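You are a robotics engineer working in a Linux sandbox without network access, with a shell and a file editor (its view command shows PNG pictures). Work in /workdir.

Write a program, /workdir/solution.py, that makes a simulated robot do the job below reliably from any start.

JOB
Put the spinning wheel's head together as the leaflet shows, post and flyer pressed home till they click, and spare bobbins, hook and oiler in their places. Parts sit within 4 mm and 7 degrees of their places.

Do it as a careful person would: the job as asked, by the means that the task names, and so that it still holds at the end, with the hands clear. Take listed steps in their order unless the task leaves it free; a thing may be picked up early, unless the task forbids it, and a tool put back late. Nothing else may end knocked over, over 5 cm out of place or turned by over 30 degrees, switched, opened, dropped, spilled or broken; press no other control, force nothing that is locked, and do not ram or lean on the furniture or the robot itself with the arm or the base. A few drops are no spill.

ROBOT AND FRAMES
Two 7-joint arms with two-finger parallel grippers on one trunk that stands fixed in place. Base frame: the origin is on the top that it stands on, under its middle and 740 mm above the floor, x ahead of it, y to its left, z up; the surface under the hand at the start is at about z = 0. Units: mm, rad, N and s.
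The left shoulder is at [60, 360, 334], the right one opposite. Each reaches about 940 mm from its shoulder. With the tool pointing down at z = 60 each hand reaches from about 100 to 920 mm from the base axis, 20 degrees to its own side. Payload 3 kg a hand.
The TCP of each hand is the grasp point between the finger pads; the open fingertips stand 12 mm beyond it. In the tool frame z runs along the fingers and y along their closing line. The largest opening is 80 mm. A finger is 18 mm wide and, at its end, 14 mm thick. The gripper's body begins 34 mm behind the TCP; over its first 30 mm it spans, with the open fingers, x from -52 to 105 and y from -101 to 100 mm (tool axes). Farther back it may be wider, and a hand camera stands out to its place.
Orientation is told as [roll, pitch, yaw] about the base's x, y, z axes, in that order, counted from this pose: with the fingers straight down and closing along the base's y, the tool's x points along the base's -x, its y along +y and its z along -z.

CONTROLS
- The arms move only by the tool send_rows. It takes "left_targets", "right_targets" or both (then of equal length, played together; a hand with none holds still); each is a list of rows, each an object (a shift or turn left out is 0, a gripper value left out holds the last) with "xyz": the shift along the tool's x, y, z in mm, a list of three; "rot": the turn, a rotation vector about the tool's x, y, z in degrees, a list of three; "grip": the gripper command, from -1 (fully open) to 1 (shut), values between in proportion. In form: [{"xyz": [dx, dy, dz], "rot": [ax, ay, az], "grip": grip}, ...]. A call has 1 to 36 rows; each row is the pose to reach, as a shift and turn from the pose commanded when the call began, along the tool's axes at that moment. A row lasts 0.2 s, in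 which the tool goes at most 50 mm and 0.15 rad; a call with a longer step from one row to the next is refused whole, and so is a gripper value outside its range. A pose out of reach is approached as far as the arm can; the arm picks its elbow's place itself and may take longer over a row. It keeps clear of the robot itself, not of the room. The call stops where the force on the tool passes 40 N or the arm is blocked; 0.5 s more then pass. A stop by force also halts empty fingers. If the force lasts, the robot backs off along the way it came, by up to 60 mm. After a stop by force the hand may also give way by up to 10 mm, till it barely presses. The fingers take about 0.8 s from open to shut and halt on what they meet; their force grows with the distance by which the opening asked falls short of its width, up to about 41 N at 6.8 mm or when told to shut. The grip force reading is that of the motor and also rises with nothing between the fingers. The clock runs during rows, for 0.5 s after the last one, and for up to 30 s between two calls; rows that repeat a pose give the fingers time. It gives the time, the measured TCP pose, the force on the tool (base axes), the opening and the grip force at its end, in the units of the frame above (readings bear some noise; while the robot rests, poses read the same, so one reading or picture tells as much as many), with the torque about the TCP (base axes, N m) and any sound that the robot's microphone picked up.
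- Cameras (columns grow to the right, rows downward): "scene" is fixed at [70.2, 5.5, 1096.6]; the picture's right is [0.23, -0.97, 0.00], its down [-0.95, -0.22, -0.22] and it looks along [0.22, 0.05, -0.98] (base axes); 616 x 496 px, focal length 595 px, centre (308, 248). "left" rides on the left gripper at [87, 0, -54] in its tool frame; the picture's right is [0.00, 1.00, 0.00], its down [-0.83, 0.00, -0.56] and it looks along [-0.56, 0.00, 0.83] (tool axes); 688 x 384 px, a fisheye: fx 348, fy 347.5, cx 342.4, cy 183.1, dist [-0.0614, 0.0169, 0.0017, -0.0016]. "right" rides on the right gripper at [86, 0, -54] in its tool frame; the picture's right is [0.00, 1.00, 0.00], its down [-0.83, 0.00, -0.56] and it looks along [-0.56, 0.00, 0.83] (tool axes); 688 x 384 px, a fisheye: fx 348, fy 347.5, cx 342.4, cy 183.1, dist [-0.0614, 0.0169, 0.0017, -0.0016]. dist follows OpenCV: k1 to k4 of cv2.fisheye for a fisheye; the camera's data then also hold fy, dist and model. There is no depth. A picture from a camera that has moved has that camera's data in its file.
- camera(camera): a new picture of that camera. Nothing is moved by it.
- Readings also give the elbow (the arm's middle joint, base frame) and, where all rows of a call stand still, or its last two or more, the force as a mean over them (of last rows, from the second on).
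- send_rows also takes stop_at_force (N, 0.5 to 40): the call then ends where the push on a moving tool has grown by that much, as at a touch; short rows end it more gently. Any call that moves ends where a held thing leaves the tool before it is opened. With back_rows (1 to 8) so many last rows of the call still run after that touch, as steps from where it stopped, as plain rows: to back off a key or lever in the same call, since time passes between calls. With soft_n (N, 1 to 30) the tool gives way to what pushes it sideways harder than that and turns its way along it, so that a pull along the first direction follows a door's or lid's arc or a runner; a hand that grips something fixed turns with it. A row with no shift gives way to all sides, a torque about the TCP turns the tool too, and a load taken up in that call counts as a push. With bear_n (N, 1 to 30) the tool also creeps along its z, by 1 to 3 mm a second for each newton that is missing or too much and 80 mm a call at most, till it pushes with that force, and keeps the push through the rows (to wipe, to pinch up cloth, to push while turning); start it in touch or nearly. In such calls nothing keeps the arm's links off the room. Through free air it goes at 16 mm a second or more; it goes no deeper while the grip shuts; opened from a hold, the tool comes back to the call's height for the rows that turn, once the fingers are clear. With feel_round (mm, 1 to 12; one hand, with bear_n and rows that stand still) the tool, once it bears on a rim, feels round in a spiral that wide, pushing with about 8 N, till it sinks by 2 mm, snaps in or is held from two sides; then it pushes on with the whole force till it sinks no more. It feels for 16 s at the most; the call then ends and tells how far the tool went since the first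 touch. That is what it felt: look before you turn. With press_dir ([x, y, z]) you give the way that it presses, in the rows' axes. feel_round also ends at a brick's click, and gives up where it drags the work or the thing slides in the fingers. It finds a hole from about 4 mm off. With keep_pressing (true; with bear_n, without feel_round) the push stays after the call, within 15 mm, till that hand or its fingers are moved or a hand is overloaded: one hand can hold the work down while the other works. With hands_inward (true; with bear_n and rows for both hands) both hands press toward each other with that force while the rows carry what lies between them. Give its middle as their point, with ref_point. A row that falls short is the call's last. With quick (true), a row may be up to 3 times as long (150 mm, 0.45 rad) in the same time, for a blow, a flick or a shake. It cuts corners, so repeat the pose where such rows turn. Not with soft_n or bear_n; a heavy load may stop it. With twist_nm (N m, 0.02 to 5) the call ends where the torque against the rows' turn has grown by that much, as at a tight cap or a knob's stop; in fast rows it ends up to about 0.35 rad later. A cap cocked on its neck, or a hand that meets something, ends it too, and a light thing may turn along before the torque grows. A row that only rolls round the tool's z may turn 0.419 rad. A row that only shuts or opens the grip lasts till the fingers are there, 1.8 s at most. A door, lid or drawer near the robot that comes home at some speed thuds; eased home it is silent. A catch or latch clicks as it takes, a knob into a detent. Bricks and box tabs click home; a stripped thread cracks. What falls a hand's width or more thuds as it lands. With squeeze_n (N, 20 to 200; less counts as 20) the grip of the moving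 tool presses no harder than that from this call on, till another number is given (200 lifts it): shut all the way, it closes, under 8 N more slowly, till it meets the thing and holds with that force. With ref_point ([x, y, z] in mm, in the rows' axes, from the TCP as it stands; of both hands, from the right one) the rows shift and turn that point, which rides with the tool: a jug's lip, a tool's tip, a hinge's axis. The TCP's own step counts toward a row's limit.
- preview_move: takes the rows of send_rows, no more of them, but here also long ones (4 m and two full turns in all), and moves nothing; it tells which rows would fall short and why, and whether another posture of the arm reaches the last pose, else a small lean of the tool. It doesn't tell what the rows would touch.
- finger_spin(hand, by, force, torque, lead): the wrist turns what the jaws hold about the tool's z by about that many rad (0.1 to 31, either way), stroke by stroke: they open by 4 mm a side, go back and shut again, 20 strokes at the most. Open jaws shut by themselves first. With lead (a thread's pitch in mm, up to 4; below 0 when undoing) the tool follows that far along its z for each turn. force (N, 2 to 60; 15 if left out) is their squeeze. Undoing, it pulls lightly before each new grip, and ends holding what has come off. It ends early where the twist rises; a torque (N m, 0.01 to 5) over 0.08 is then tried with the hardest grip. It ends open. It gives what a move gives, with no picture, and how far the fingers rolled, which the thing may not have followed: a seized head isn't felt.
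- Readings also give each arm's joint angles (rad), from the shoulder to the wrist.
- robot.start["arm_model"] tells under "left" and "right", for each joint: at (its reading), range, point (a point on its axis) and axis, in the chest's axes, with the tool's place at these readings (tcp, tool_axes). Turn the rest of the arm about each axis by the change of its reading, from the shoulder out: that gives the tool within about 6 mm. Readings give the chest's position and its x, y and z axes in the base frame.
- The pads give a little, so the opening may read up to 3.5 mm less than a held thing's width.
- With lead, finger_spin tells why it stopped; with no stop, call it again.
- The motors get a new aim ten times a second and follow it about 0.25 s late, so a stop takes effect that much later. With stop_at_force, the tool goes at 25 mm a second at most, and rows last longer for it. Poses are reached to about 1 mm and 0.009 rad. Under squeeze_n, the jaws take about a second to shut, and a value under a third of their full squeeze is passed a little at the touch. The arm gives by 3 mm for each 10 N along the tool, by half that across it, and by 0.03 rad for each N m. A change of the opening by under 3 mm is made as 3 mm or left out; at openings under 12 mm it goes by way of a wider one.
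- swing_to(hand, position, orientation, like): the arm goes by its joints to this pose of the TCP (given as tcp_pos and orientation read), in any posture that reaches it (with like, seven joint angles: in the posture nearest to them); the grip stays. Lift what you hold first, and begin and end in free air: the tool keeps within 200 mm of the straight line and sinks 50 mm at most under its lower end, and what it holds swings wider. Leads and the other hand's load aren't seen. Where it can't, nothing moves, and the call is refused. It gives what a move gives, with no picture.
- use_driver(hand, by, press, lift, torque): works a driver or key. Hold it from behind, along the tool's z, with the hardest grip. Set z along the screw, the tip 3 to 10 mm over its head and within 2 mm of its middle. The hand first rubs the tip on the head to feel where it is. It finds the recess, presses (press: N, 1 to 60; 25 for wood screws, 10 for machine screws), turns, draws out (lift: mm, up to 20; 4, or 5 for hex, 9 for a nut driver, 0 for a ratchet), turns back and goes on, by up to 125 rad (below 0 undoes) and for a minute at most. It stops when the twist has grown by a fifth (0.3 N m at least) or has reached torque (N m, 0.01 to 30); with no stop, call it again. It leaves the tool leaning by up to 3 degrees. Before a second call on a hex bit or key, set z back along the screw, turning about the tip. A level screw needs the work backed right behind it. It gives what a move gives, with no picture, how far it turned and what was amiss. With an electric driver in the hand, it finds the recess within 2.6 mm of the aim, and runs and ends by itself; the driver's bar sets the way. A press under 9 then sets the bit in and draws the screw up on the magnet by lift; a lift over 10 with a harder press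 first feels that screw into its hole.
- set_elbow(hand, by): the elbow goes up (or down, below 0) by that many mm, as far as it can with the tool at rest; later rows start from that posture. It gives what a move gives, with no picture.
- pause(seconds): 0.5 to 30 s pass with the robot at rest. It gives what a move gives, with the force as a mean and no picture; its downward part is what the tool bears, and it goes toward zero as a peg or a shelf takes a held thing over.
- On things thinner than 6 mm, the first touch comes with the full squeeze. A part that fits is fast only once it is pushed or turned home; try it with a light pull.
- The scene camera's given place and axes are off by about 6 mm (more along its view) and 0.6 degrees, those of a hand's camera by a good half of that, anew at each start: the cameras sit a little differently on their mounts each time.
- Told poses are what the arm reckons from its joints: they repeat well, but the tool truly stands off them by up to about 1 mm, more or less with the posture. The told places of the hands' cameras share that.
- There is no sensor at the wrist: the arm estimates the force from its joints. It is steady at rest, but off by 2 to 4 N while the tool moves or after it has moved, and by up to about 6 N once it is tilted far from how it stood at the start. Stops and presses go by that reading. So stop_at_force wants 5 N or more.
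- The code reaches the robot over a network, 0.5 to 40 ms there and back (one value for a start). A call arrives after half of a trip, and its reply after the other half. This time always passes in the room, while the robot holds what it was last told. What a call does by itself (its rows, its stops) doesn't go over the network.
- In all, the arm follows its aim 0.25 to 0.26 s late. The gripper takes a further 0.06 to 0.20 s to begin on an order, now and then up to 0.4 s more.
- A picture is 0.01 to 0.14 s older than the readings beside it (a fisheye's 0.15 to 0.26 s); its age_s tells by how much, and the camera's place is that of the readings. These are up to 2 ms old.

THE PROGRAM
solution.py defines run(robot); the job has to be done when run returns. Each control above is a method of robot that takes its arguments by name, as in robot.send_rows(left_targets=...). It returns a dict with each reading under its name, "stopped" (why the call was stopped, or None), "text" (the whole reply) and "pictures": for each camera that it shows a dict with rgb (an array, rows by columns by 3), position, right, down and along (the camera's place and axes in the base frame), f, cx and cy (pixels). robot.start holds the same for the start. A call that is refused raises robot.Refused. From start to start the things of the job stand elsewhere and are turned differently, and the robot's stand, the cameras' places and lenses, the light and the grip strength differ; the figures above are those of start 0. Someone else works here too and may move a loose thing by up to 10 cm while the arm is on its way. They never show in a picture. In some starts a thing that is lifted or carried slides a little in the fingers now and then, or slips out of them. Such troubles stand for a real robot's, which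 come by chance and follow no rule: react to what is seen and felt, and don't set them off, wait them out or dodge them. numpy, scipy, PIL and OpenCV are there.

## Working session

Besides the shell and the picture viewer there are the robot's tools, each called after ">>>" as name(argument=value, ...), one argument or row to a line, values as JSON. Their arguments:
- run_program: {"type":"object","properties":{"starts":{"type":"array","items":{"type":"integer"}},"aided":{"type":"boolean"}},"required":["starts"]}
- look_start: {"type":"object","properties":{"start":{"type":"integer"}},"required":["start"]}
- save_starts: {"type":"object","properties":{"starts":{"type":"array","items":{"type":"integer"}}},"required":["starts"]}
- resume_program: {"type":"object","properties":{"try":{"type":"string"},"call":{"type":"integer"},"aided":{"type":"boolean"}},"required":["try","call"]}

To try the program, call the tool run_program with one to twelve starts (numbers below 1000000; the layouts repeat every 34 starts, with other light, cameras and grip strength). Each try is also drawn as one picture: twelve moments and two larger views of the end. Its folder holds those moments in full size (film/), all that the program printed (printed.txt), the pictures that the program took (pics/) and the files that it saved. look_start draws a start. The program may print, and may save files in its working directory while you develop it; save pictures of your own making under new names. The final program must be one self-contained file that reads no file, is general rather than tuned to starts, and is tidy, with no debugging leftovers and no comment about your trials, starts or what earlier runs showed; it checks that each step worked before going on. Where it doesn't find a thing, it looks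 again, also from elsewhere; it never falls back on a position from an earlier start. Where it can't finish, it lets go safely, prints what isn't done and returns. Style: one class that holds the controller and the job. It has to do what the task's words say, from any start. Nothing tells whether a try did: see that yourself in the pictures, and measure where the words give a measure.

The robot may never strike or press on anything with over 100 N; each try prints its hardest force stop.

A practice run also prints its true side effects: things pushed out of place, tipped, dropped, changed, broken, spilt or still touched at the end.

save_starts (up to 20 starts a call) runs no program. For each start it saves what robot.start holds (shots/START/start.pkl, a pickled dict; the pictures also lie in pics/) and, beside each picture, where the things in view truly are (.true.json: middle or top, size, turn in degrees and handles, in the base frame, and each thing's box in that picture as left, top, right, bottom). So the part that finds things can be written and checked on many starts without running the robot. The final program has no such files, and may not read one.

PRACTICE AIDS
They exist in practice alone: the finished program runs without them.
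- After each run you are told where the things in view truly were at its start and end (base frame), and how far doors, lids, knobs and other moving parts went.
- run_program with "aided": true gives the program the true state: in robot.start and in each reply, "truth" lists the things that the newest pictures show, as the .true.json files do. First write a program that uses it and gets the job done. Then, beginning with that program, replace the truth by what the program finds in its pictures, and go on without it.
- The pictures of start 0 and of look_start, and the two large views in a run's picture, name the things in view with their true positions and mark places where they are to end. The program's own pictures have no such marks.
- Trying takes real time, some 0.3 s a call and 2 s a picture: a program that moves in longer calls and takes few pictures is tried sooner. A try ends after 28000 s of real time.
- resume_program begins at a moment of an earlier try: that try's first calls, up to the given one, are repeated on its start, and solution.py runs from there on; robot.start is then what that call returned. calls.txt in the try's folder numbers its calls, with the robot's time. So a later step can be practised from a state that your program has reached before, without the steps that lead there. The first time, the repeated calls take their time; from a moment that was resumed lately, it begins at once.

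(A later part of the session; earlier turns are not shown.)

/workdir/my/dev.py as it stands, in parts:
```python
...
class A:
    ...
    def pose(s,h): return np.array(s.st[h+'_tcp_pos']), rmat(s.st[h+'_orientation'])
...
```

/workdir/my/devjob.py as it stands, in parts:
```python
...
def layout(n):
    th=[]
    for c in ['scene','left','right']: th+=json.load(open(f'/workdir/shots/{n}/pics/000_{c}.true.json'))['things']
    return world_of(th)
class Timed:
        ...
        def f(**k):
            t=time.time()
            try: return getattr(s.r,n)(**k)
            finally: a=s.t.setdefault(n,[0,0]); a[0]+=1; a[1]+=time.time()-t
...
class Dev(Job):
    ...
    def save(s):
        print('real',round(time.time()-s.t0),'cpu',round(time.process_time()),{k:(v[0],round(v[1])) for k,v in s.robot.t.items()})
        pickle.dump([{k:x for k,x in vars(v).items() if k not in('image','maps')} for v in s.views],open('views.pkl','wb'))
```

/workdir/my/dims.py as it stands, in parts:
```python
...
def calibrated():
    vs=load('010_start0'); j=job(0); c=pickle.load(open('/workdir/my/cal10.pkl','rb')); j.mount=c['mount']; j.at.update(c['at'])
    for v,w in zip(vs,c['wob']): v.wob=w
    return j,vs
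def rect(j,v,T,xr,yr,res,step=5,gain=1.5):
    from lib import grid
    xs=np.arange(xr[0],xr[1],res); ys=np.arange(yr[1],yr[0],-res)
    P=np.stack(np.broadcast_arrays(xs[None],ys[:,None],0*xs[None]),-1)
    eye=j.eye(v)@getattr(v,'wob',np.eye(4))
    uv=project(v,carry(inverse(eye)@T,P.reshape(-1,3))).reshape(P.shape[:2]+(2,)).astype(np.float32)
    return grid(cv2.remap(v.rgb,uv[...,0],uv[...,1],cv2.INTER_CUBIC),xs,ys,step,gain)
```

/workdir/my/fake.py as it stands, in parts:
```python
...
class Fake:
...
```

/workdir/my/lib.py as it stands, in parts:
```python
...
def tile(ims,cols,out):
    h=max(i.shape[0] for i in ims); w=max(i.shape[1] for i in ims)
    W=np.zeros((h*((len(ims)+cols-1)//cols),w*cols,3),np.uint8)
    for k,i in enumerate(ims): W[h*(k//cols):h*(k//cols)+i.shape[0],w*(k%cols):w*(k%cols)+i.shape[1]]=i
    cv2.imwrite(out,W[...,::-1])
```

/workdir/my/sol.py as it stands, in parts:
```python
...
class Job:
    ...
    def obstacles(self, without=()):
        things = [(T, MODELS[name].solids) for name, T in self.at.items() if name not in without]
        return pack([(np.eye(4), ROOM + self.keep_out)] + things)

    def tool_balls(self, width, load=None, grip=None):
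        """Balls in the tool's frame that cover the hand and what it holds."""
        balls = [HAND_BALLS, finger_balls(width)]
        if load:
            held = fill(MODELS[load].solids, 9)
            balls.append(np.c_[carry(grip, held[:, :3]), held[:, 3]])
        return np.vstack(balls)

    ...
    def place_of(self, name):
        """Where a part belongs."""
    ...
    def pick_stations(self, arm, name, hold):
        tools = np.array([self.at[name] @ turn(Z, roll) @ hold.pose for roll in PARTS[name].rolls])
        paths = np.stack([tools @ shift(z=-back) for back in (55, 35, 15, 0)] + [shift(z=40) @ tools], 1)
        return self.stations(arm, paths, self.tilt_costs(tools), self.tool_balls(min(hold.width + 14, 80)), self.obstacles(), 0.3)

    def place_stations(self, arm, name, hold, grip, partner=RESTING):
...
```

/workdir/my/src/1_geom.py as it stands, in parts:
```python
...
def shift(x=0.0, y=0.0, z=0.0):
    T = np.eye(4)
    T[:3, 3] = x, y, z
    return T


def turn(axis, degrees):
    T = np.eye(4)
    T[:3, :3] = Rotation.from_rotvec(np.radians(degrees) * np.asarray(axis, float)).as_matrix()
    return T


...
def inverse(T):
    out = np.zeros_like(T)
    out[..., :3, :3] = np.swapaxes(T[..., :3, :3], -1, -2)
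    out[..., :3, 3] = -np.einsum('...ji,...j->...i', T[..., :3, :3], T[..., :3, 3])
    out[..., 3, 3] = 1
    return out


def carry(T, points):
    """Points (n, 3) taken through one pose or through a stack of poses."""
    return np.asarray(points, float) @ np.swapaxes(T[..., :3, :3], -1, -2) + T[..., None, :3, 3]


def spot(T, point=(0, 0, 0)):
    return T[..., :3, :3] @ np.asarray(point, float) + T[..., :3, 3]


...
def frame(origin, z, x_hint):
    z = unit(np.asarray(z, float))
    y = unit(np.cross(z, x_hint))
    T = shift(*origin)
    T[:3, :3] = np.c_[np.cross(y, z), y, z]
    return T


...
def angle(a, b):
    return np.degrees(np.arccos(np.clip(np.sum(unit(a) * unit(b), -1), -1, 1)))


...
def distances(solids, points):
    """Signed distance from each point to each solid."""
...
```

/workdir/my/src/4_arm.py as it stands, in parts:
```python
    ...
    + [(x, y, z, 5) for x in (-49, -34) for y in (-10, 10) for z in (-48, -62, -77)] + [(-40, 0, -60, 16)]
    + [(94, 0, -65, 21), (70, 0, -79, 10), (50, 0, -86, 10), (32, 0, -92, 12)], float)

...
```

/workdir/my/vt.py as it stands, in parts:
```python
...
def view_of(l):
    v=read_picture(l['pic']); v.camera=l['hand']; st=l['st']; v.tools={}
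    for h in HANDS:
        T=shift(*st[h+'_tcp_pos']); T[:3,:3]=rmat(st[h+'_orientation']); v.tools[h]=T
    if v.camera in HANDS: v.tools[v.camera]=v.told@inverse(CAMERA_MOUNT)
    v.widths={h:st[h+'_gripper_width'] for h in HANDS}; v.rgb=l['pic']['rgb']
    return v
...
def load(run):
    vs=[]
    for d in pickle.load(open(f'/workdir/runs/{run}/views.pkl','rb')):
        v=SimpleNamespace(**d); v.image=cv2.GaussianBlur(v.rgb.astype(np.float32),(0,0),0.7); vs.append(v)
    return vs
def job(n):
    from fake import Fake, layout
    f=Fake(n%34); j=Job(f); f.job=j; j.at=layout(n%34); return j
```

```bash
cd /workdir/my; cat devjob.py fake.py vt.py dims.py t9.py t11.py build.sh; cat ../solution.py
```

```text
"""dev subclass: truth-based world, logging"""
import sys; sys.path.insert(0,'/workdir/my')
from sol import *
import sol, pickle, time, json
np.set_printoptions(precision=2,suppress=True,linewidth=200)
ON_SB={'spindle':shift(1,-67.5,47)@ALONG_X@shift(z=-61.3),'hook':shift(-75,2.5,6),'inner pin':shift(0,77.5,65),'outer pin':shift(75,77.5,65)}
ON_BB={'washer':shift(-85,-66.7,25)@ALONG_X,'empty bobbin':shift(12.5,-65.5,45.7)@ALONG_X,'red bobbin':shift(70,2.6,62.5),'green bobbin':shift(70,77.6,62.5),'flyer':shift(-16.8,27.3,38)@ALONG_X}
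def world_of(things):
    th={t['name']:t for t in things}; W={}
    def P(t,z=0): return shift(t['centre'][0],t['centre'][1],z)@turn(Z,t['yaw'])
    if 'spinning head base' in th: W['base']=P(th['spinning head base'])
    if 'spinning head leaflet' in th: W['leaflet']=P(th['spinning head leaflet'])
    if 'spindle parts board' in th: W['spindle board']=P(th['spindle parts board'])
    elif 'blue threading hook' in th: W['spindle board']=P(th['blue threading hook'])@shift(75,-2)
    if 'bobbin board' in th: W['bobbin board']=P(th['bobbin board'])
    elif 'red wool bobbin' in th: W['bobbin board']=P(th['red wool bobbin'])@shift(-70,-9)
    for b,on in (('spindle board',ON_SB),('bobbin board',ON_BB)):
        if b in W: W.update({n:W[b]@T for n,T in on.items()})
    if 'bearing post' in th:
        t=th['bearing post']; W['post']=P(t,18)@turn(Z,180)@ALONG_X@shift(z=-50.5) if t['tilt'] else P(t,24)
    if 'tension knob' in th:
        t=th['tension knob']; W['knob']=P(t,11)@ALONG_X@shift(z=-2) if t['tilt'] else P(t,18)
    if 'yellow oiler' in th: W['oiler']=P(th['yellow oiler'])
    return W
def layout(n):
    th=[]
    for c in ['scene','left','right']: th+=json.load(open(f'/workdir/shots/{n}/pics/000_{c}.true.json'))['things']
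    return world_of(th)
class Timed:
    def __init__(s,r): s.r=r; s.t={}; s.start=r.start; s.Refused=r.Refused
    def __getattr__(s,n):
        def f(**k):
            t=time.time()
            try: return getattr(s.r,n)(**k)
            finally: a=s.t.setdefault(n,[0,0]); a[0]+=1; a[1]+=time.time()-t
        return f
class Dev(Job):
    def __init__(s,robot):
        s.views=[]; s.t0=time.time(); s.tag=''
        super().__init__(Timed(robot))
    def snap(s,camera):
        v=super().snap(camera); v.tag=s.tag; v.at=dict(s.at); v.clock=s.reply['clock']; v.mount=dict(s.mount); s.views.append(v); return v
    def swing(s,arm,joints):
        try: super().swing(arm,joints)
        except s.robot.Refused as e:
            o=s.other(arm); way=np.linspace(arm.joints,joints,9)
            print('REFUSED',e,arm.hand,arm.joints.tolist(),np.round(joints,3).tolist(),o.joints.tolist(),ball_gaps(*s.hull(link_poses(arm,way)),*s.hull(link_poses(o,o.joints))),s.arm_gaps(arm,link_poses(arm,way),s.obstacles()))
            c=untwist(inverse(arm.aim)@link_poses(arm,joints)[0,6])
            print(s.robot.preview_move(**{arm.hand+'_targets':[{'xyz':c[:3].tolist(),'rot':np.degrees(c[3:]).tolist()}]})['text'])
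            raise
    def save(s):
        print('real',round(time.time()-s.t0),'cpu',round(time.process_time()),{k:(v[0],round(v[1])) for k,v in s.robot.t.items()})
        pickle.dump([{k:x for k,x in vars(v).items() if k not in('image','maps')} for v in s.views],open('views.pkl','wb'))
"""kinematic fake robot for offline planning tests"""
from devjob import *
import pickle
class Fake:
    class Refused(Exception): pass
    def __init__(s,n):
        s.start=pickle.load(open(f'/workdir/shots/{n}/start.pkl','rb')); s.r=dict(s.start); s.job=None; s.log=[]
    def put(s,hand,q):
        arm=s.job.arms[hand]; T=link_poses(arm,q)[0,6]
        s.r=dict(s.r); s.r[hand+'_tcp_pos']=spot(T); s.r[hand+'_orientation']=Rotation.from_matrix(T[:3,:3]@POINTING_DOWN).as_euler('xyz'); s.r[hand+'_joint angles']=np.array(q); s.r['stopped']=None
    def swing_to(s,hand,position,orientation,like):
        s.put(hand,like); s.log.append(('swing',hand)); return s.r
    def send_rows(s,**k):
        s.log.append(('rows',))
        for hand in HANDS:
            rows=k.get(hand+'_targets')
            if rows:
                arm=s.job.arms[hand]; T0=link_poses(arm,arm.joints)[0,6]
                way=follow(arm,arm.joints,[T0@twist(np.r_[r.get('xyz',[0,0,0]),np.radians(r.get('rot',[0,0,0]))]) for r in rows])
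                s.put(hand,way[-1])
                if 'grip' in rows[-1]: s.r[hand+'_gripper_width']=40*(1-rows[-1]['grip'])
        return s.r
"""offline vision test helpers"""
import sys; sys.path.insert(0,'/workdir/my')
from sol import *
import sol, pickle, time
from lib import tile, rmat
np.set_printoptions(precision=3,suppress=True,linewidth=200)
def view_of(l):
    v=read_picture(l['pic']); v.camera=l['hand']; st=l['st']; v.tools={}
    for h in HANDS:
        T=shift(*st[h+'_tcp_pos']); T[:3,:3]=rmat(st[h+'_orientation']); v.tools[h]=T
    if v.camera in HANDS: v.tools[v.camera]=v.told@inverse(CAMERA_MOUNT)
    v.widths={h:st[h+'_gripper_width'] for h in HANDS}; v.rgb=l['pic']['rgb']
    return v
def item(name,T,sigma=(5,5,0,0,0,.05),hand=None,only=None,model=None,axes=None):
    return SimpleNamespace(name=name,model=model or MODELS[name],pose=T,hand=hand,only=only,sigma=np.array(sigma,float),axes=shift(*T[:3,3]) if axes is None else axes)
def overlay(job,views,idx,scale=2,crop=None,pad=15,only=None):
    ims=[]
    for v in idx:
        im=cv2.resize(np.clip(views[v].rgb*1.25,0,255).astype(np.uint8),None,fx=scale,fy=scale,interpolation=cv2.INTER_CUBIC); allp=[]
        for vv,i,line,miss,clear,slope in job.dbg:
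            if vv!=v or (only is not None and i not in only): continue
            allp.append(line.pixels)
            for p,m,c in list(zip(line.pixels,miss,clear))[::2]:
                q=((p+.5)*scale).astype(int)
                im[q[1]-(scale>2):q[1]+1,q[0]-(scale>2):q[0]+1]=(0,255,0) if abs(m)<1 and c>.3 else (0,200,255)
        if crop and allp:
            p=np.vstack(allp); a=np.maximum(p.min(0)-pad,0)*scale; b=(p.max(0)+pad)*scale
            im=im[int(a[1]):int(b[1]),int(a[0]):int(b[0])]
        ims.append(im[::-1,::-1] if views[v].lens is not None else im)
    return ims
def chains(job,i):
    acc={}
    for vv,ii,line,miss,clear,slope in job.dbg:
        if ii!=i: continue
        mm=miss/np.linalg.norm(slope,axis=1)
        for r in np.unique(line.run):
            k=(line.run==r)&(clear>.4)&(line.weight>.9)
            if k.sum()>5: acc.setdefault(tuple(np.round(line.points[line.run==r][:,2].mean(keepdims=True)).astype(int))+(int(r),),[]).append(np.median(mm[k]))
    print({(int(k[0]),k[1]):'%.2f(%d)'%(np.median(v),len(v)) for k,v in sorted(acc.items())})
def load(run):
    vs=[]
    for d in pickle.load(open(f'/workdir/runs/{run}/views.pkl','rb')):
        v=SimpleNamespace(**d); v.image=cv2.GaussianBlur(v.rgb.astype(np.float32),(0,0),0.7); vs.append(v)
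    return vs
def job(n):
    from fake import Fake, layout
    f=Fake(n%34); j=Job(f); f.job=j; j.at=layout(n%34); return j
"""fit model dimensions to logged views"""
from vt import *
from scipy.spatial import cKDTree
from scipy.optimize import least_squares
def fitdims(j,name,make,p0,views,sig=(5,5,5,.05,.05,.05),reaches=(4,3,2,1.5),hand=None,pose=None,fixed=(),prior=3.0):
    keys=[k for k in p0 if k not in fixed]; P=dict(p0); T0=j.at[name] if pose is None else pose
    sig=np.maximum(np.array(sig,float),1e-6); A=shift(*T0[:3,3]) if hand is None else np.eye(4)
    x=np.zeros(6+len(keys)); x0=np.array([p0[k] for k in keys],float)
    def unpack(x):
        P=dict(p0); P.update(zip(keys,x0+x[6:])); return A@twist(x[:6]*sig)@inverse(A)@T0,P
    bl=[j.blockers(v,[name]) for v in views]
    def mk(P,v):
        return make(SimpleNamespace(**P),v) if make.__code__.co_argcount==2 else make(SimpleNamespace(**P))
    def H(v): return v.tools[v.camera] if hand else np.eye(4)
    def E(v): return j.eye(v)@(np.eye(4) if hand else getattr(v,'wob',np.eye(4)))
    for reach in reaches:
        T,P=unpack(x); data=[]
        for v,b in zip(views,bl):
            line=j.traced(v,E(v),mk(P,v),H(v)@T,b)
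            if len(line.run)<8: data.append(None); continue
            miss,clear=nearest_edges(v,line.pixels,line.normals,line.run,reach)
            data.append((line,line.pixels+miss[:,None]*line.normals,np.sqrt(clear*line.weight)))
        def res(x):
            T,P=unpack(x); out=[]
            for v,d in zip(views,data):
                if d is None: continue
                tc=inverse(E(v))@H(v)@T; o=spot(inverse(tc)); m=mk(P,v)
                l=outline(m,o,1.5*np.linalg.norm(o-np.mean([s.pose[:3,3] for s in m.solids],0))/v.focal[0])
                idx=cKDTree(np.c_[l.points,3*l.outward,l.run*20.]).query(np.c_[d[0].points,3*d[0].outward,d[0].run*20.])[1]
                px,nn=drawn(v,carry(tc,l.points[idx]),l.outward[idx]@tc[:3,:3].T,l.along[idx]@tc[:3,:3].T)
                r=np.sum((d[1]-px)*nn,1); s=.35*reach
                out.append(.5*d[2]*s*np.sign(r)*np.sqrt(np.log1p((r/s)**2)))
            return np.concatenate(out+[x[:6],x[6:]/prior])
        for it in range(3):
            r=res(x); J=np.array([(res(x+e)-res(x-e))/(2*e.sum()) for e in np.diag(np.r_[np.minimum(np.array([.05]*3+[.001]*3)/sig,.1),[.05]*len(keys)])]).T
            x=x-1.3*np.linalg.solve(J.T@J,J.T@r)
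    T,P=unpack(x); sd=np.sqrt(np.diag(np.linalg.inv(J.T@J)))
    print(name,'d pose',untwist(inverse(A)@T@inverse(T0)@A),{k:'%.2f±%.2f'%(P[k],s) for k,s in zip(keys,sd[6:])})
    j.dbg=[]
    for i,(v,b) in enumerate(zip(views,bl)):
        line=j.traced(v,E(v),mk(P,v),H(v)@T,b)
        if len(line.run)>=8: j.dbg.append((i,0,line)+nearest_edges(v,line.pixels,line.normals,line.run,2)+(None,))
    return T,P
def calibrated():
    vs=load('010_start0'); j=job(0); c=pickle.load(open('/workdir/my/cal10.pkl','rb')); j.mount=c['mount']; j.at.update(c['at'])
    for v,w in zip(vs,c['wob']): v.wob=w
    return j,vs
def rect(j,v,T,xr,yr,res,step=5,gain=1.5):
    from lib import grid
    xs=np.arange(xr[0],xr[1],res); ys=np.arange(yr[1],yr[0],-res)
    P=np.stack(np.broadcast_arrays(xs[None],ys[:,None],0*xs[None]),-1)
    eye=j.eye(v)@getattr(v,'wob',np.eye(4))
    uv=project(v,carry(inverse(eye)@T,P.reshape(-1,3))).reshape(P.shape[:2]+(2,)).astype(np.float32)
    return grid(cv2.remap(v.rgb,uv[...,0],uv[...,1],cv2.INTER_CUBIC),xs,ys,step,gain)
from fake import *
import sys
for n in map(int,sys.argv[1].split(',')):
    f=Fake(n); j=Job(f); f.job=j; j.at=layout(n)
    for a in j.arms.values(): a.joints=RESTING
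    out=[]; t=time.time()
    for name in PARTS:
        if name in j.at:
            pl=j.plans(name)
            if pl:
                c,h,a,b=pl[0]; out.append(f"{name[:7]}:{a.arm.hand[0]}{c:.0f}({sum(p[2].arm.hand=='left' for p in pl)}/{sum(p[2].arm.hand=='right' for p in pl)})")
            else: out.append(name.upper()+':NONE')
        j.at[name]=j.place_of(name)
    print(n,' '.join(out),round(time.time()-t),flush=True)
from fake import *
import sys
n=int(sys.argv[1]); f=Fake(n); j=Job(f); f.job=j; j.at=layout(n)
name=sys.argv[2]
for nm in PARTS:
    if nm==name: break
    j.at[nm]=j.place_of(nm)
names=['room']*len(ROOM)+[k for k in j.at for s in MODELS[k].solids]
S=j.obstacles()
for h in PARTS[name].holds:
    b=j.tool_balls(min(h.width+14,80)); best=None
    for roll in PARTS[name].rolls:
        T=j.at[name]@turn(Z,roll)@h.pose
        if T[2,2]>0.1: continue
        d=distances(S,carry(T,b[:,:3]))-b[:,3:4]; i,k=np.unravel_index(d.argmin(),d.shape)
        if best is None or d.min()>best[0]: best=(d.min(),b[i],names[k],T[:3,2])
    if best: print('%4.0f'%(angle(h.pose[:3,2],-Z)*np.sign(h.pose[2,0]+1e-9)),'%.1f'%best[0],*best[1:])
#!/bin/bash
cd /workdir/my; python3 - <<'P'
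import glob
open('sol.py','w').write('\n\n'.join(open(f).read().rstrip('\n')+'\n' for f in sorted(glob.glob('src/*.py'))))
P
import sys; sys.path.insert(0,'/workdir/my')
from devjob import *
def run(robot):
    j=Dev(robot); j.at=layout(0)
    def pts(n): return carry(j.at[n],fill(MODELS[n].solids,30)[:,:3])
    try:
        for name,hands,d,k in [('base',['left'],300,3),('base',['right'],300,3),('spindle',HANDS,150,4),('knob',HANDS,120,4),('hook',HANDS,140,3),('oiler',HANDS,130,3),('inner pin',HANDS,140,2),('post',HANDS,170,3),
                               ('washer',HANDS,125,4),('flyer',HANDS,160,3),('empty bobbin',HANDS,140,3),('red bobbin',HANDS,160,3)]:
            vs=[]; j.tag=name
            for i in range(k):
                t=time.time()
                st=j.reach(j.viewpoints([j.arms[h] for h in hands],pts(name),d,[name],vs,facing=None if i==0 or name=='base' else unit(np.array([np.cos(2.1*i),np.sin(2.1*i),.5]))))
                vs.append(j.snap(st.arm.hand))
                print(len(j.views)-1,name,st.arm.hand,round(st.cost,1),spot(st.arm.tool),np.abs(st.arm.joints-st.joints).max().round(3),untwist(inverse(st.path[0])@st.arm.tool)[:3],round(time.time()-t,1))
        for h in HANDS:
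            j.tag='fingers'
            for w in (60,40,20,0,80):
                j.jaws(j.arms[h],w); j.snap(h)
    finally: j.save()
```

View /workdir/start0/pics/000_scene.png

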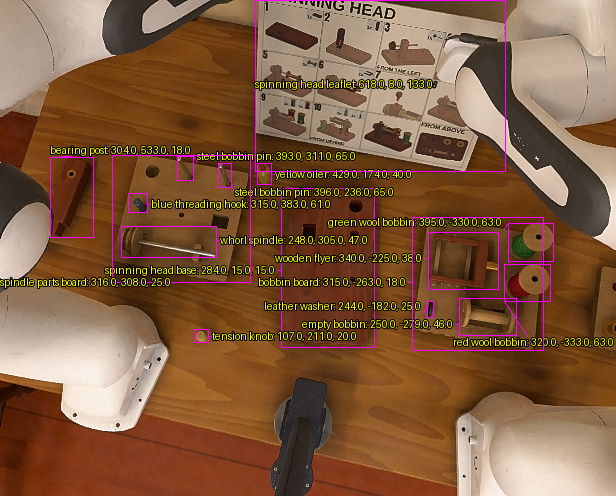

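View /workdir/my/leaf.png

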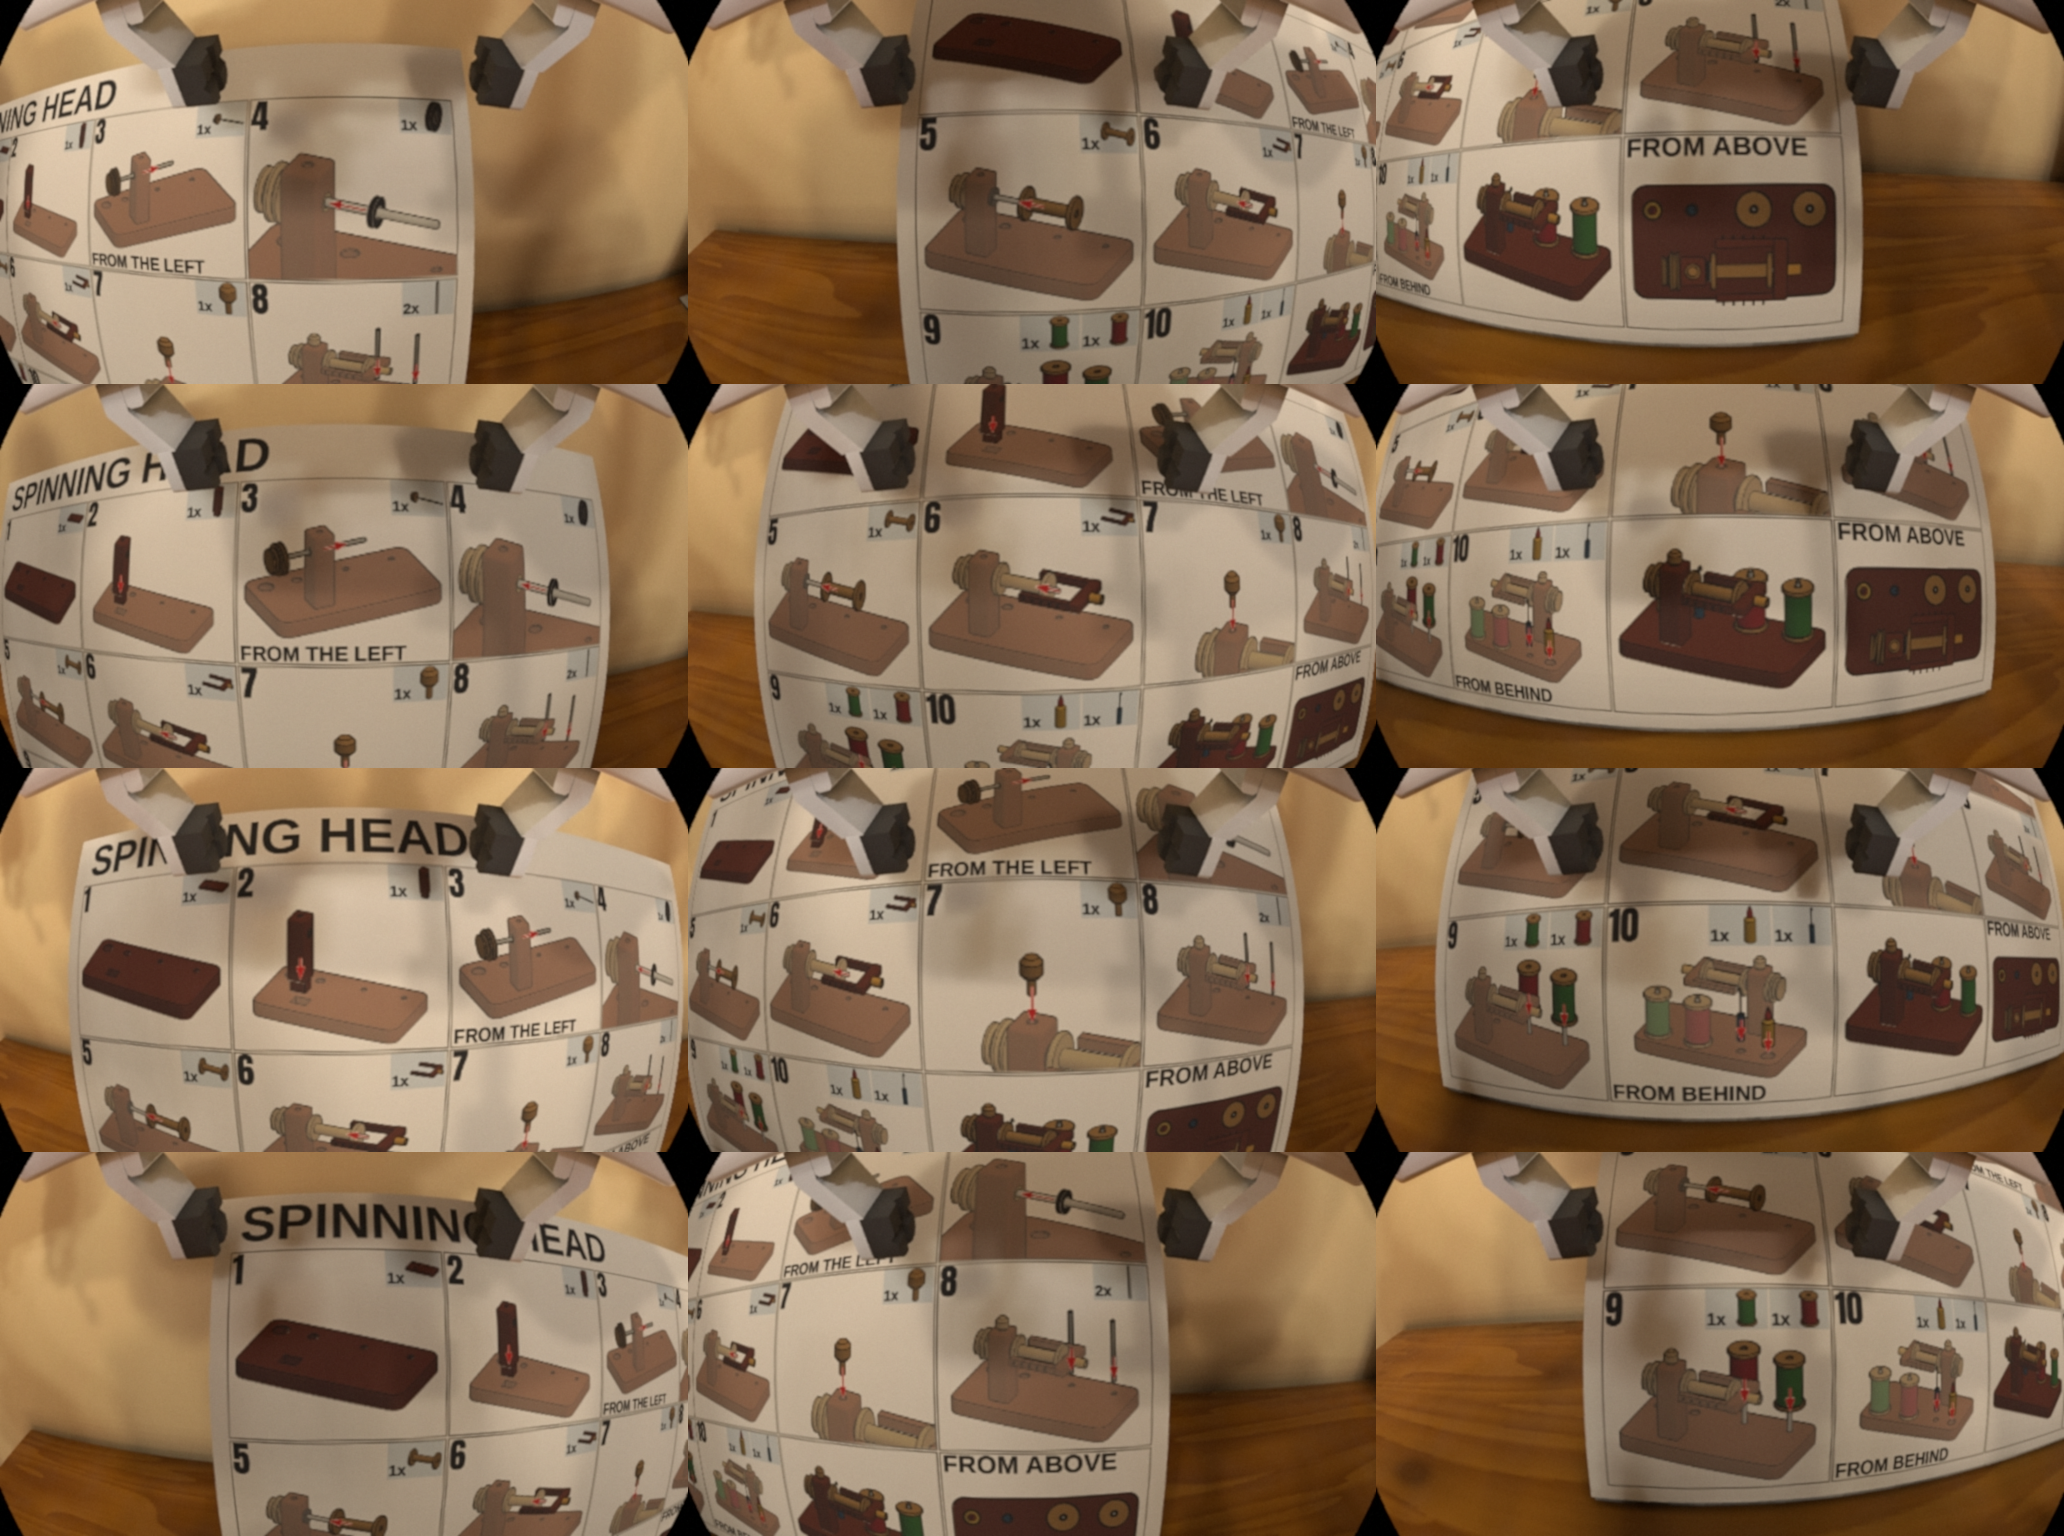

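```bash
cd /workdir/my; cat lib.py; cat > t13.py <<'E'
from dims import *
L=pickle.load(open('/workdir/runs/006_start0/log.pkl','rb'))
j=job(0)
j.mount=pickle.load(open('cal10.pkl','rb'))['mount']
ims=[]
for k in (0,7):
    v=view_of(L[k]); print(v.camera, spot(inverse(v.tools['left'])@v.told))
    T=v.tools['left']@frame((0,0,0),(0,1,0),(1,0,0))  # x tool, y = -z tool
    ims.append(rect(j,v,T,(-70,130),(-20,130),0.25,10,1.3))
from PIL import Image
Image.fromarray(np.vstack(ims)).save('v.png')
E
python3 t13.py
```

```text
import numpy as np, cv2, pickle
from scipy.spatial.transform import Rotation as Rot
R0=np.diag([-1.,1,-1])
def rmat(o): return Rot.from_euler('xyz',o).as_matrix()@R0
def Rz(d): return Rot.from_euler('z',d,degrees=True).as_matrix()
class Cam:
    def __init__(s,p,corr=None):
        s.rgb=p['rgb']; s.R=np.array([p['right'],p['down'],p['along']],float).T
        u,_,vt=np.linalg.svd(s.R); s.R=u@vt
        s.c=np.array(p['position'],float)
        if corr is not None:
            s.c=s.c+s.R@corr[:3]; s.R=s.R@Rot.from_rotvec(corr[3:6]).as_matrix()
        s.f=np.array([p['f'],p.get('fy',p['f'])]); s.pp=np.array([p['cx'],p['cy']],float); s.k=p.get('dist') if p.get('model')=='fisheye' else None
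        if corr is not None and len(corr)>6:
            s.f=s.f*(1+corr[6]); s.pp=s.pp+corr[7:9]
    def proj(s,P):
        q=(np.asarray(P,float)-s.c)@s.R
        if s.k is None: return q[...,:2]/q[...,2:]*s.f+s.pp
        r=np.hypot(q[...,0],q[...,1])+1e-12; t=np.arctan2(r,q[...,2]); t2=t*t; k=s.k
        td=t*(1+t2*(k[0]+t2*(k[1]+t2*(k[2]+t2*k[3]))))
        return q[...,:2]*(td/r)[...,None]*s.f+s.pp
    def ray(s,uv):
        m=(np.asarray(uv,float)-s.pp)/s.f
        if s.k is None: d=np.concatenate([m,np.ones_like(m[...,:1])],-1)
        else:
            td=np.linalg.norm(m,axis=-1)+1e-12; t=td.copy(); k=s.k
            for _ in range(12):
                t2=t*t; t=td/(1+t2*(k[0]+t2*(k[1]+t2*(k[2]+t2*k[3]))))
            d=np.concatenate([m*(np.sin(t)/td)[...,None],np.cos(t)[...,None]],-1)
        d=d@s.R.T
        return d/np.linalg.norm(d,axis=-1,keepdims=True)
    def hit(s,uv,z):
        d=s.ray(uv); return s.c+d*((z-s.c[2])/d[...,2])[...,None]
    def rect(s,o,ex,ey,xr,yr,res):
        xs=np.arange(xr[0],xr[1],res); ys=np.arange(yr[1],yr[0],-res)
        P=np.array(o,float)+xs[None,:,None]*np.array(ex)+ys[:,None,None]*np.array(ey)
        uv=s.proj(P).astype(np.float32)
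        return cv2.remap(s.rgb,uv[...,0],uv[...,1],cv2.INTER_CUBIC),xs,ys
def grid(im,xs,ys,step=10,gain=1.3):
    im=np.clip(im*gain,0,255).astype(np.uint8).copy(); res=xs[1]-xs[0]
    for x in np.arange(np.ceil(xs[0]/step)*step,xs[-1],step):
        c=int(round((x-xs[0])/res))
        for y in np.arange(np.ceil(ys[-1]/step)*step,ys[0],step):
            r=int(round((ys[0]-y)/res)); im[max(r-1,0):r+1,max(c-1,0):c+1]=(0,255,255)
        if int(round(x/step))%2==0: cv2.putText(im,'%d'%x,(c-10,10),0,0.35,(255,255,255),1)
    for y in np.arange(np.ceil(ys[-1]/step)*step,ys[0],step):
        if int(round(y/step))%2==0: cv2.putText(im,'%d'%y,(0,int((ys[0]-y)/res)+4),0,0.35,(255,255,255),1)
    return im
def tile(ims,cols,out):
    h=max(i.shape[0] for i in ims); w=max(i.shape[1] for i in ims)
    W=np.zeros((h*((len(ims)+cols-1)//cols),w*cols,3),np.uint8)
    for k,i in enumerate(ims): W[h*(k//cols):h*(k//cols)+i.shape[0],w*(k%cols):w*(k%cols)+i.shape[1]]=i
    cv2.imwrite(out,W[...,::-1])
right [   0.4 -329.5  -64.1]
right [  -1.69 -154.62 -296.62]
```

View /workdir/my/v.png

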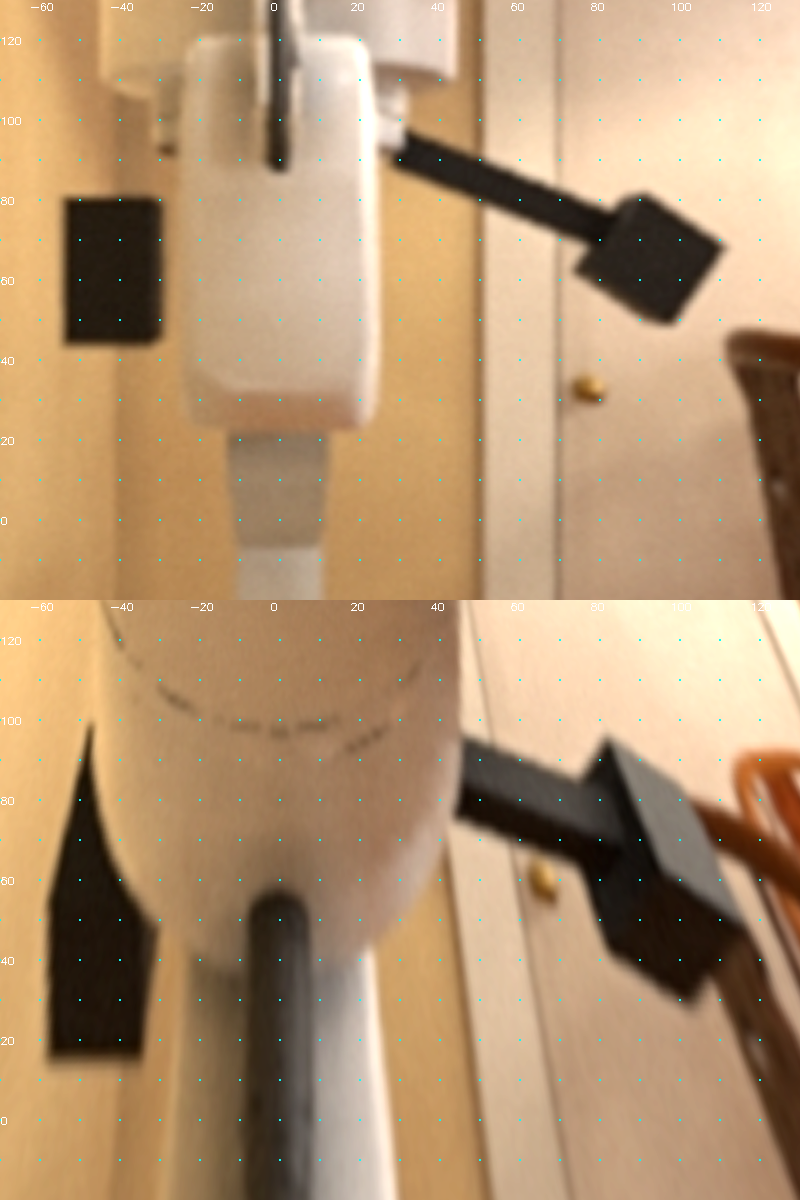

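```bash
cd /workdir/my; python3 - <<'E'
p='src/4_arm.py'; s=open(p).read()
s=s.replace("""    + [(94, 0, -65, 21), (70, 0, -79, 10), (50, 0, -86, 10), (32, 0, -92, 12)], float)""",
"""    + [(x, y, z, 4.5) for x, z in ((75.5, -62.5), (84, -57), (92.5, -52), (98, -59.5), (103, -67.5)) for y in (-10, 0, 10)]
    + [(89, 0, -69, 16), (68, 0, -79, 9), (50, 0, -86, 9), (32, 0, -92, 12)], float)""")
open(p,'w').write(s)
E
./build.sh; python3 t11.py 0 flyer; python3 t9.py 0,1; python3 -c "
import pickle,numpy as np
np.set_printoptions(precision=2,suppress=True)
c=pickle.load(open('cal10.pkl','rb'))
for k,v in c['at'].items(): print(k,v[:3,3],v[:3,2])
"
```

```text
  90 -5.2 [ 75.5  10.  -62.5   4.5] red bobbin [-0. -0. -1.]
  90 -7.3 [ 89.   0. -69.  16.] red bobbin [ 0.26  0.01 -0.97]
  90 -0.4 [ -6.2 -26.    9.    3. ] bobbin board [-0.26 -0.01 -0.97]
 -90 -12.6 [-40.   0. -60.  16.] red bobbin [ 0. -0. -1.]
 -90 -19.6 [-49. -10. -48.   5.] red bobbin [ 0.26  0.01 -0.97]
 -90 -3.6 [-40.   0. -60.  16.] green bobbin [-0.26 -0.01 -0.97]
  80 -2.5 [  0.  20. -88.  27.] red bobbin [-0.01  0.17 -0.98]
  80 -8.2 [ 68.   0. -79.   9.] red bobbin [ 0.25  0.19 -0.95]
  80 -10.0 [  0. -40. -88.  27.] green bobbin [-0.26  0.16 -0.95]
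 -80 -12.1 [-40.   0. -60.  16.] red bobbin [-0.01  0.17 -0.98]
 -80 -24.9 [-40.   0. -60.  16.] red bobbin [ 0.25  0.19 -0.95]
 -80 -10.0 [  0.  40. -88.  27.] green bobbin [-0.26  0.16 -0.95]
 100 -0.8 [ 84.   10.  -57.    4.5] red bobbin [ 0.01 -0.17 -0.98]
 100 -5.8 [ 84.   10.  -57.    4.5] red bobbin [ 0.26 -0.16 -0.95]
 100 -2.0 [ 75.5 -10.  -62.5   4.5] green bobbin [-0.25 -0.19 -0.95]
-100 -7.4 [-40.   0. -60.  16.] red bobbin [ 0.01 -0.17 -0.98]
-100 -16.7 [-40.   0. -60.  16.] red bobbin [ 0.26 -0.16 -0.95]
-100 -3.4 [-49.  10. -62.   5.] green bobbin [-0.25 -0.19 -0.95]
 110 1.0 [ -5.  -29.  -11.    4.5] flyer [ 0.02 -0.34 -0.94]
 110 -1.9 [-6.2 26.   9.   3. ] bobbin board [ 0.26 -0.33 -0.91]
 110 -1.9 [ -6.2 -26.    9.    3. ] bobbin board [-0.22 -0.35 -0.91]
-110 -3.3 [-49. -10. -48.   5.] red bobbin [ 0.02 -0.34 -0.94]
-110 -5.3 [-40.   0. -60.  16.] red bobbin [ 0.26 -0.33 -0.91]
-110 -1.9 [ 6.2 26.   9.   3. ] bobbin board [-0.22 -0.35 -0.91]
  65 -14.5 [  0.  20. -55.  22.] red bobbin [-0.02  0.42 -0.91]
 -65 -14.5 [  0. -20. -55.  22.] red bobbin [-0.02  0.42 -0.91]
  45 -29.7 [  0.  20. -55.  22.] red bobbin [-0.04  0.71 -0.71]
 -45 -29.7 [  0. -20. -55.  22.] red bobbin [-0.04  0.71 -0.71]
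0 post:l2(7/0) spindle:r2(8/10) washer:l2(3/3) empty b:l1(5/5) FLYER:NONE knob:r1(5/5) inner p:l1(10/6) outer p:l1(10/9) red bob:l1(8/8) green b:l1(8/8) oiler:l1(8/6) hook:l3(7/6) 15
1 post:r3(2/2) spindle:r3(10/10) washer:l3(3/3) empty b:r4(1/5) FLYER:NONE knob:r2(4/6) inner p:l1(6/7) outer p:r1(10/10) red bob:r2(3/6) green b:r1(0/8) OILER:NONE hook:l5(5/5) 11
base [283.11  14.67  -0.  ] [-0. -0.  1.]
leaflet [618.   8.   0.] [0. 0. 1.]
spindle board [315.43 308.25   0.  ] [-0. -0.  1.]
bobbin board [ 313.79 -264.1     0.  ] [-0. -0.  1.]
spindle [245.7  365.95  47.  ] [ 0.04 -1.   -0.  ]
hook [315.09 383.29   6.  ] [-0. -0.  1.]
inner pin [392.88 311.19  65.  ] [-0. -0.  1.]
outer pin [395.72 236.24  65.  ] [-0. -0.  1.]
washer [ 243.1  -182.39   25.  ] [ 0.05 -1.   -0.  ]
empty bobbin [ 248.97 -279.72   45.7 ] [ 0.05 -1.   -0.  ]
red bobbin [ 319.74 -333.89   62.5 ] [-0. -0.  1.]
green bobbin [ 394.65 -330.3    62.5 ] [-0. -0.  1.]
flyer [ 340.26 -246.01   38.  ] [ 0.05 -1.   -0.  ]
post [253.62 536.52  18.  ] [ 1.   -0.07  0.  ]
knob [107. 211.  18.] [0. 0. 1.]
oiler [429. 174.   0.] [0. 0. 1.]
```

```bash
cd /workdir/my; cat > t11.py <<'E'
from fake import *
import sys
n=int(sys.argv[1]); f=Fake(n); j=Job(f); f.job=j; j.at=layout(n)
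name=sys.argv[2]
for a in j.arms.values(): a.joints=RESTING
for nm in PARTS:
    if nm==name: break
    if nm in j.at: j.at[nm]=j.place_of(nm)
names=['room']*len(ROOM)+[k for k in j.at for s in MODELS[k].solids]
S=j.obstacles()
for h in PARTS[name].holds:
    b=j.tool_balls(min(h.width+14,80)); best=None
    for roll in PARTS[name].rolls:
        T=j.at[name]@turn(Z,roll)@h.pose
        if T[2,2]>0.1: continue
        worst=None
        for kk,TT in enumerate([T@shift(z=-x) for x in (55,35,15,0)]+[shift(z=40)@T]):
            d=distances(S,carry(TT,b[:,:3]))-b[:,3:4]; i,k=np.unravel_index(d.argmin(),d.shape)
            if worst is None or d.min()<worst[0]: worst=(d.min(),kk,b[i],names[k],T[:3,2])
        if best is None or worst[0]>best[0]: best=worst
    if best: print('%4.0f'%(angle(h.pose[:3,2],-Z)*np.sign(h.pose[2,0]+1e-9)),'%.1f'%best[0],*best[1:],[(next(j.pick_stations(a,name,h),None) is not None, next(j.place_stations(a,name,h,inverse(h.pose)),None) is not None) for a in j.arms.values()] if best[0]>0 else '')
E
python3 t11.py 0 flyer
```

```text
  90 -5.2 3 [ 75.5  10.  -62.5   4.5] red bobbin [-0. -0. -1.] 
  90 -7.3 3 [ 89.   0. -69.  16.] red bobbin [ 0.26  0.01 -0.97] 
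  90 -0.4 3 [ -6.2 -26.    9.    3. ] bobbin board [-0.26 -0.01 -0.97] 
 -90 -12.6 3 [-40.   0. -60.  16.] red bobbin [ 0. -0. -1.] 
 -90 -19.6 3 [-49. -10. -48.   5.] red bobbin [ 0.26  0.01 -0.97] 
 -90 -5.7 2 [-40.   0. -60.  16.] green bobbin [-0.26 -0.01 -0.97] 
  80 -4.2 2 [  0.  20. -55.  22.] red bobbin [-0.01  0.17 -0.98] 
  80 -8.2 3 [ 68.   0. -79.   9.] red bobbin [ 0.25  0.19 -0.95] 
  80 -10.0 3 [  0. -40. -88.  27.] green bobbin [-0.26  0.16 -0.95] 
 -80 -16.1 2 [-40.   0. -60.  16.] red bobbin [-0.01  0.17 -0.98] 
 -80 -24.9 3 [-40.   0. -60.  16.] red bobbin [ 0.25  0.19 -0.95] 
 -80 -10.0 3 [  0.  40. -88.  27.] green bobbin [-0.26  0.16 -0.95] 
 100 -0.8 3 [ 84.   10.  -57.    4.5] red bobbin [ 0.01 -0.17 -0.98] 
 100 -5.8 3 [ 84.   10.  -57.    4.5] red bobbin [ 0.26 -0.16 -0.95] 
 100 -2.0 3 [ 75.5 -10.  -62.5   4.5] green bobbin [-0.25 -0.19 -0.95] 
-100 -7.4 3 [-40.   0. -60.  16.] red bobbin [ 0.01 -0.17 -0.98] 
-100 -16.7 3 [-40.   0. -60.  16.] red bobbin [ 0.26 -0.16 -0.95] 
-100 -3.5 2 [-49.  10. -48.   5.] green bobbin [-0.25 -0.19 -0.95] 
 110 1.0 3 [ -5.  -29.  -11.    4.5] flyer [ 0.02 -0.34 -0.94] [(True, False), (True, False)]
 110 -1.9 3 [-6.2 26.   9.   3. ] bobbin board [ 0.26 -0.33 -0.91] 
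 110 -1.9 3 [ -6.2 -26.    9.    3. ] bobbin board [-0.22 -0.35 -0.91] 
-110 -3.3 3 [-49. -10. -48.   5.] red bobbin [ 0.02 -0.34 -0.94] 
-110 -5.3 3 [-40.   0. -60.  16.] red bobbin [ 0.26 -0.33 -0.91] 
-110 -1.9 3 [ 6.2 26.   9.   3. ] bobbin board [-0.22 -0.35 -0.91] 
  65 -25.0 2 [  0.  20. -55.  22.] red bobbin [-0.02  0.42 -0.91] 
 -65 -25.0 2 [  0. -20. -55.  22.] red bobbin [-0.02  0.42 -0.91] 
  45 -32.3 2 [  0. -60. -55.  22.] green bobbin [-0.04  0.71 -0.71] 
 -45 -32.3 2 [  0. -20. -55.  22.] red bobbin [-0.04  0.71 -0.71] 
```

```bash
cd /workdir/my; cat > t14.py <<'E'
from dims import *
j,vs=calibrated()
idx=[i for i,v in enumerate(vs) if v.tag in('flyer','washer','spindle')]
print(idx)
tile([np.clip(vs[i].rgb*1.3,0,255).astype(np.uint8)[::-1,::-1] for i in (idx[1],idx[2],idx[5],idx[8],idx[9],idx[10])],2,'v.png')
E
python3 t14.py
```

```text
[6, 7, 8, 9, 25, 26, 27, 28, 29, 30, 31]
```

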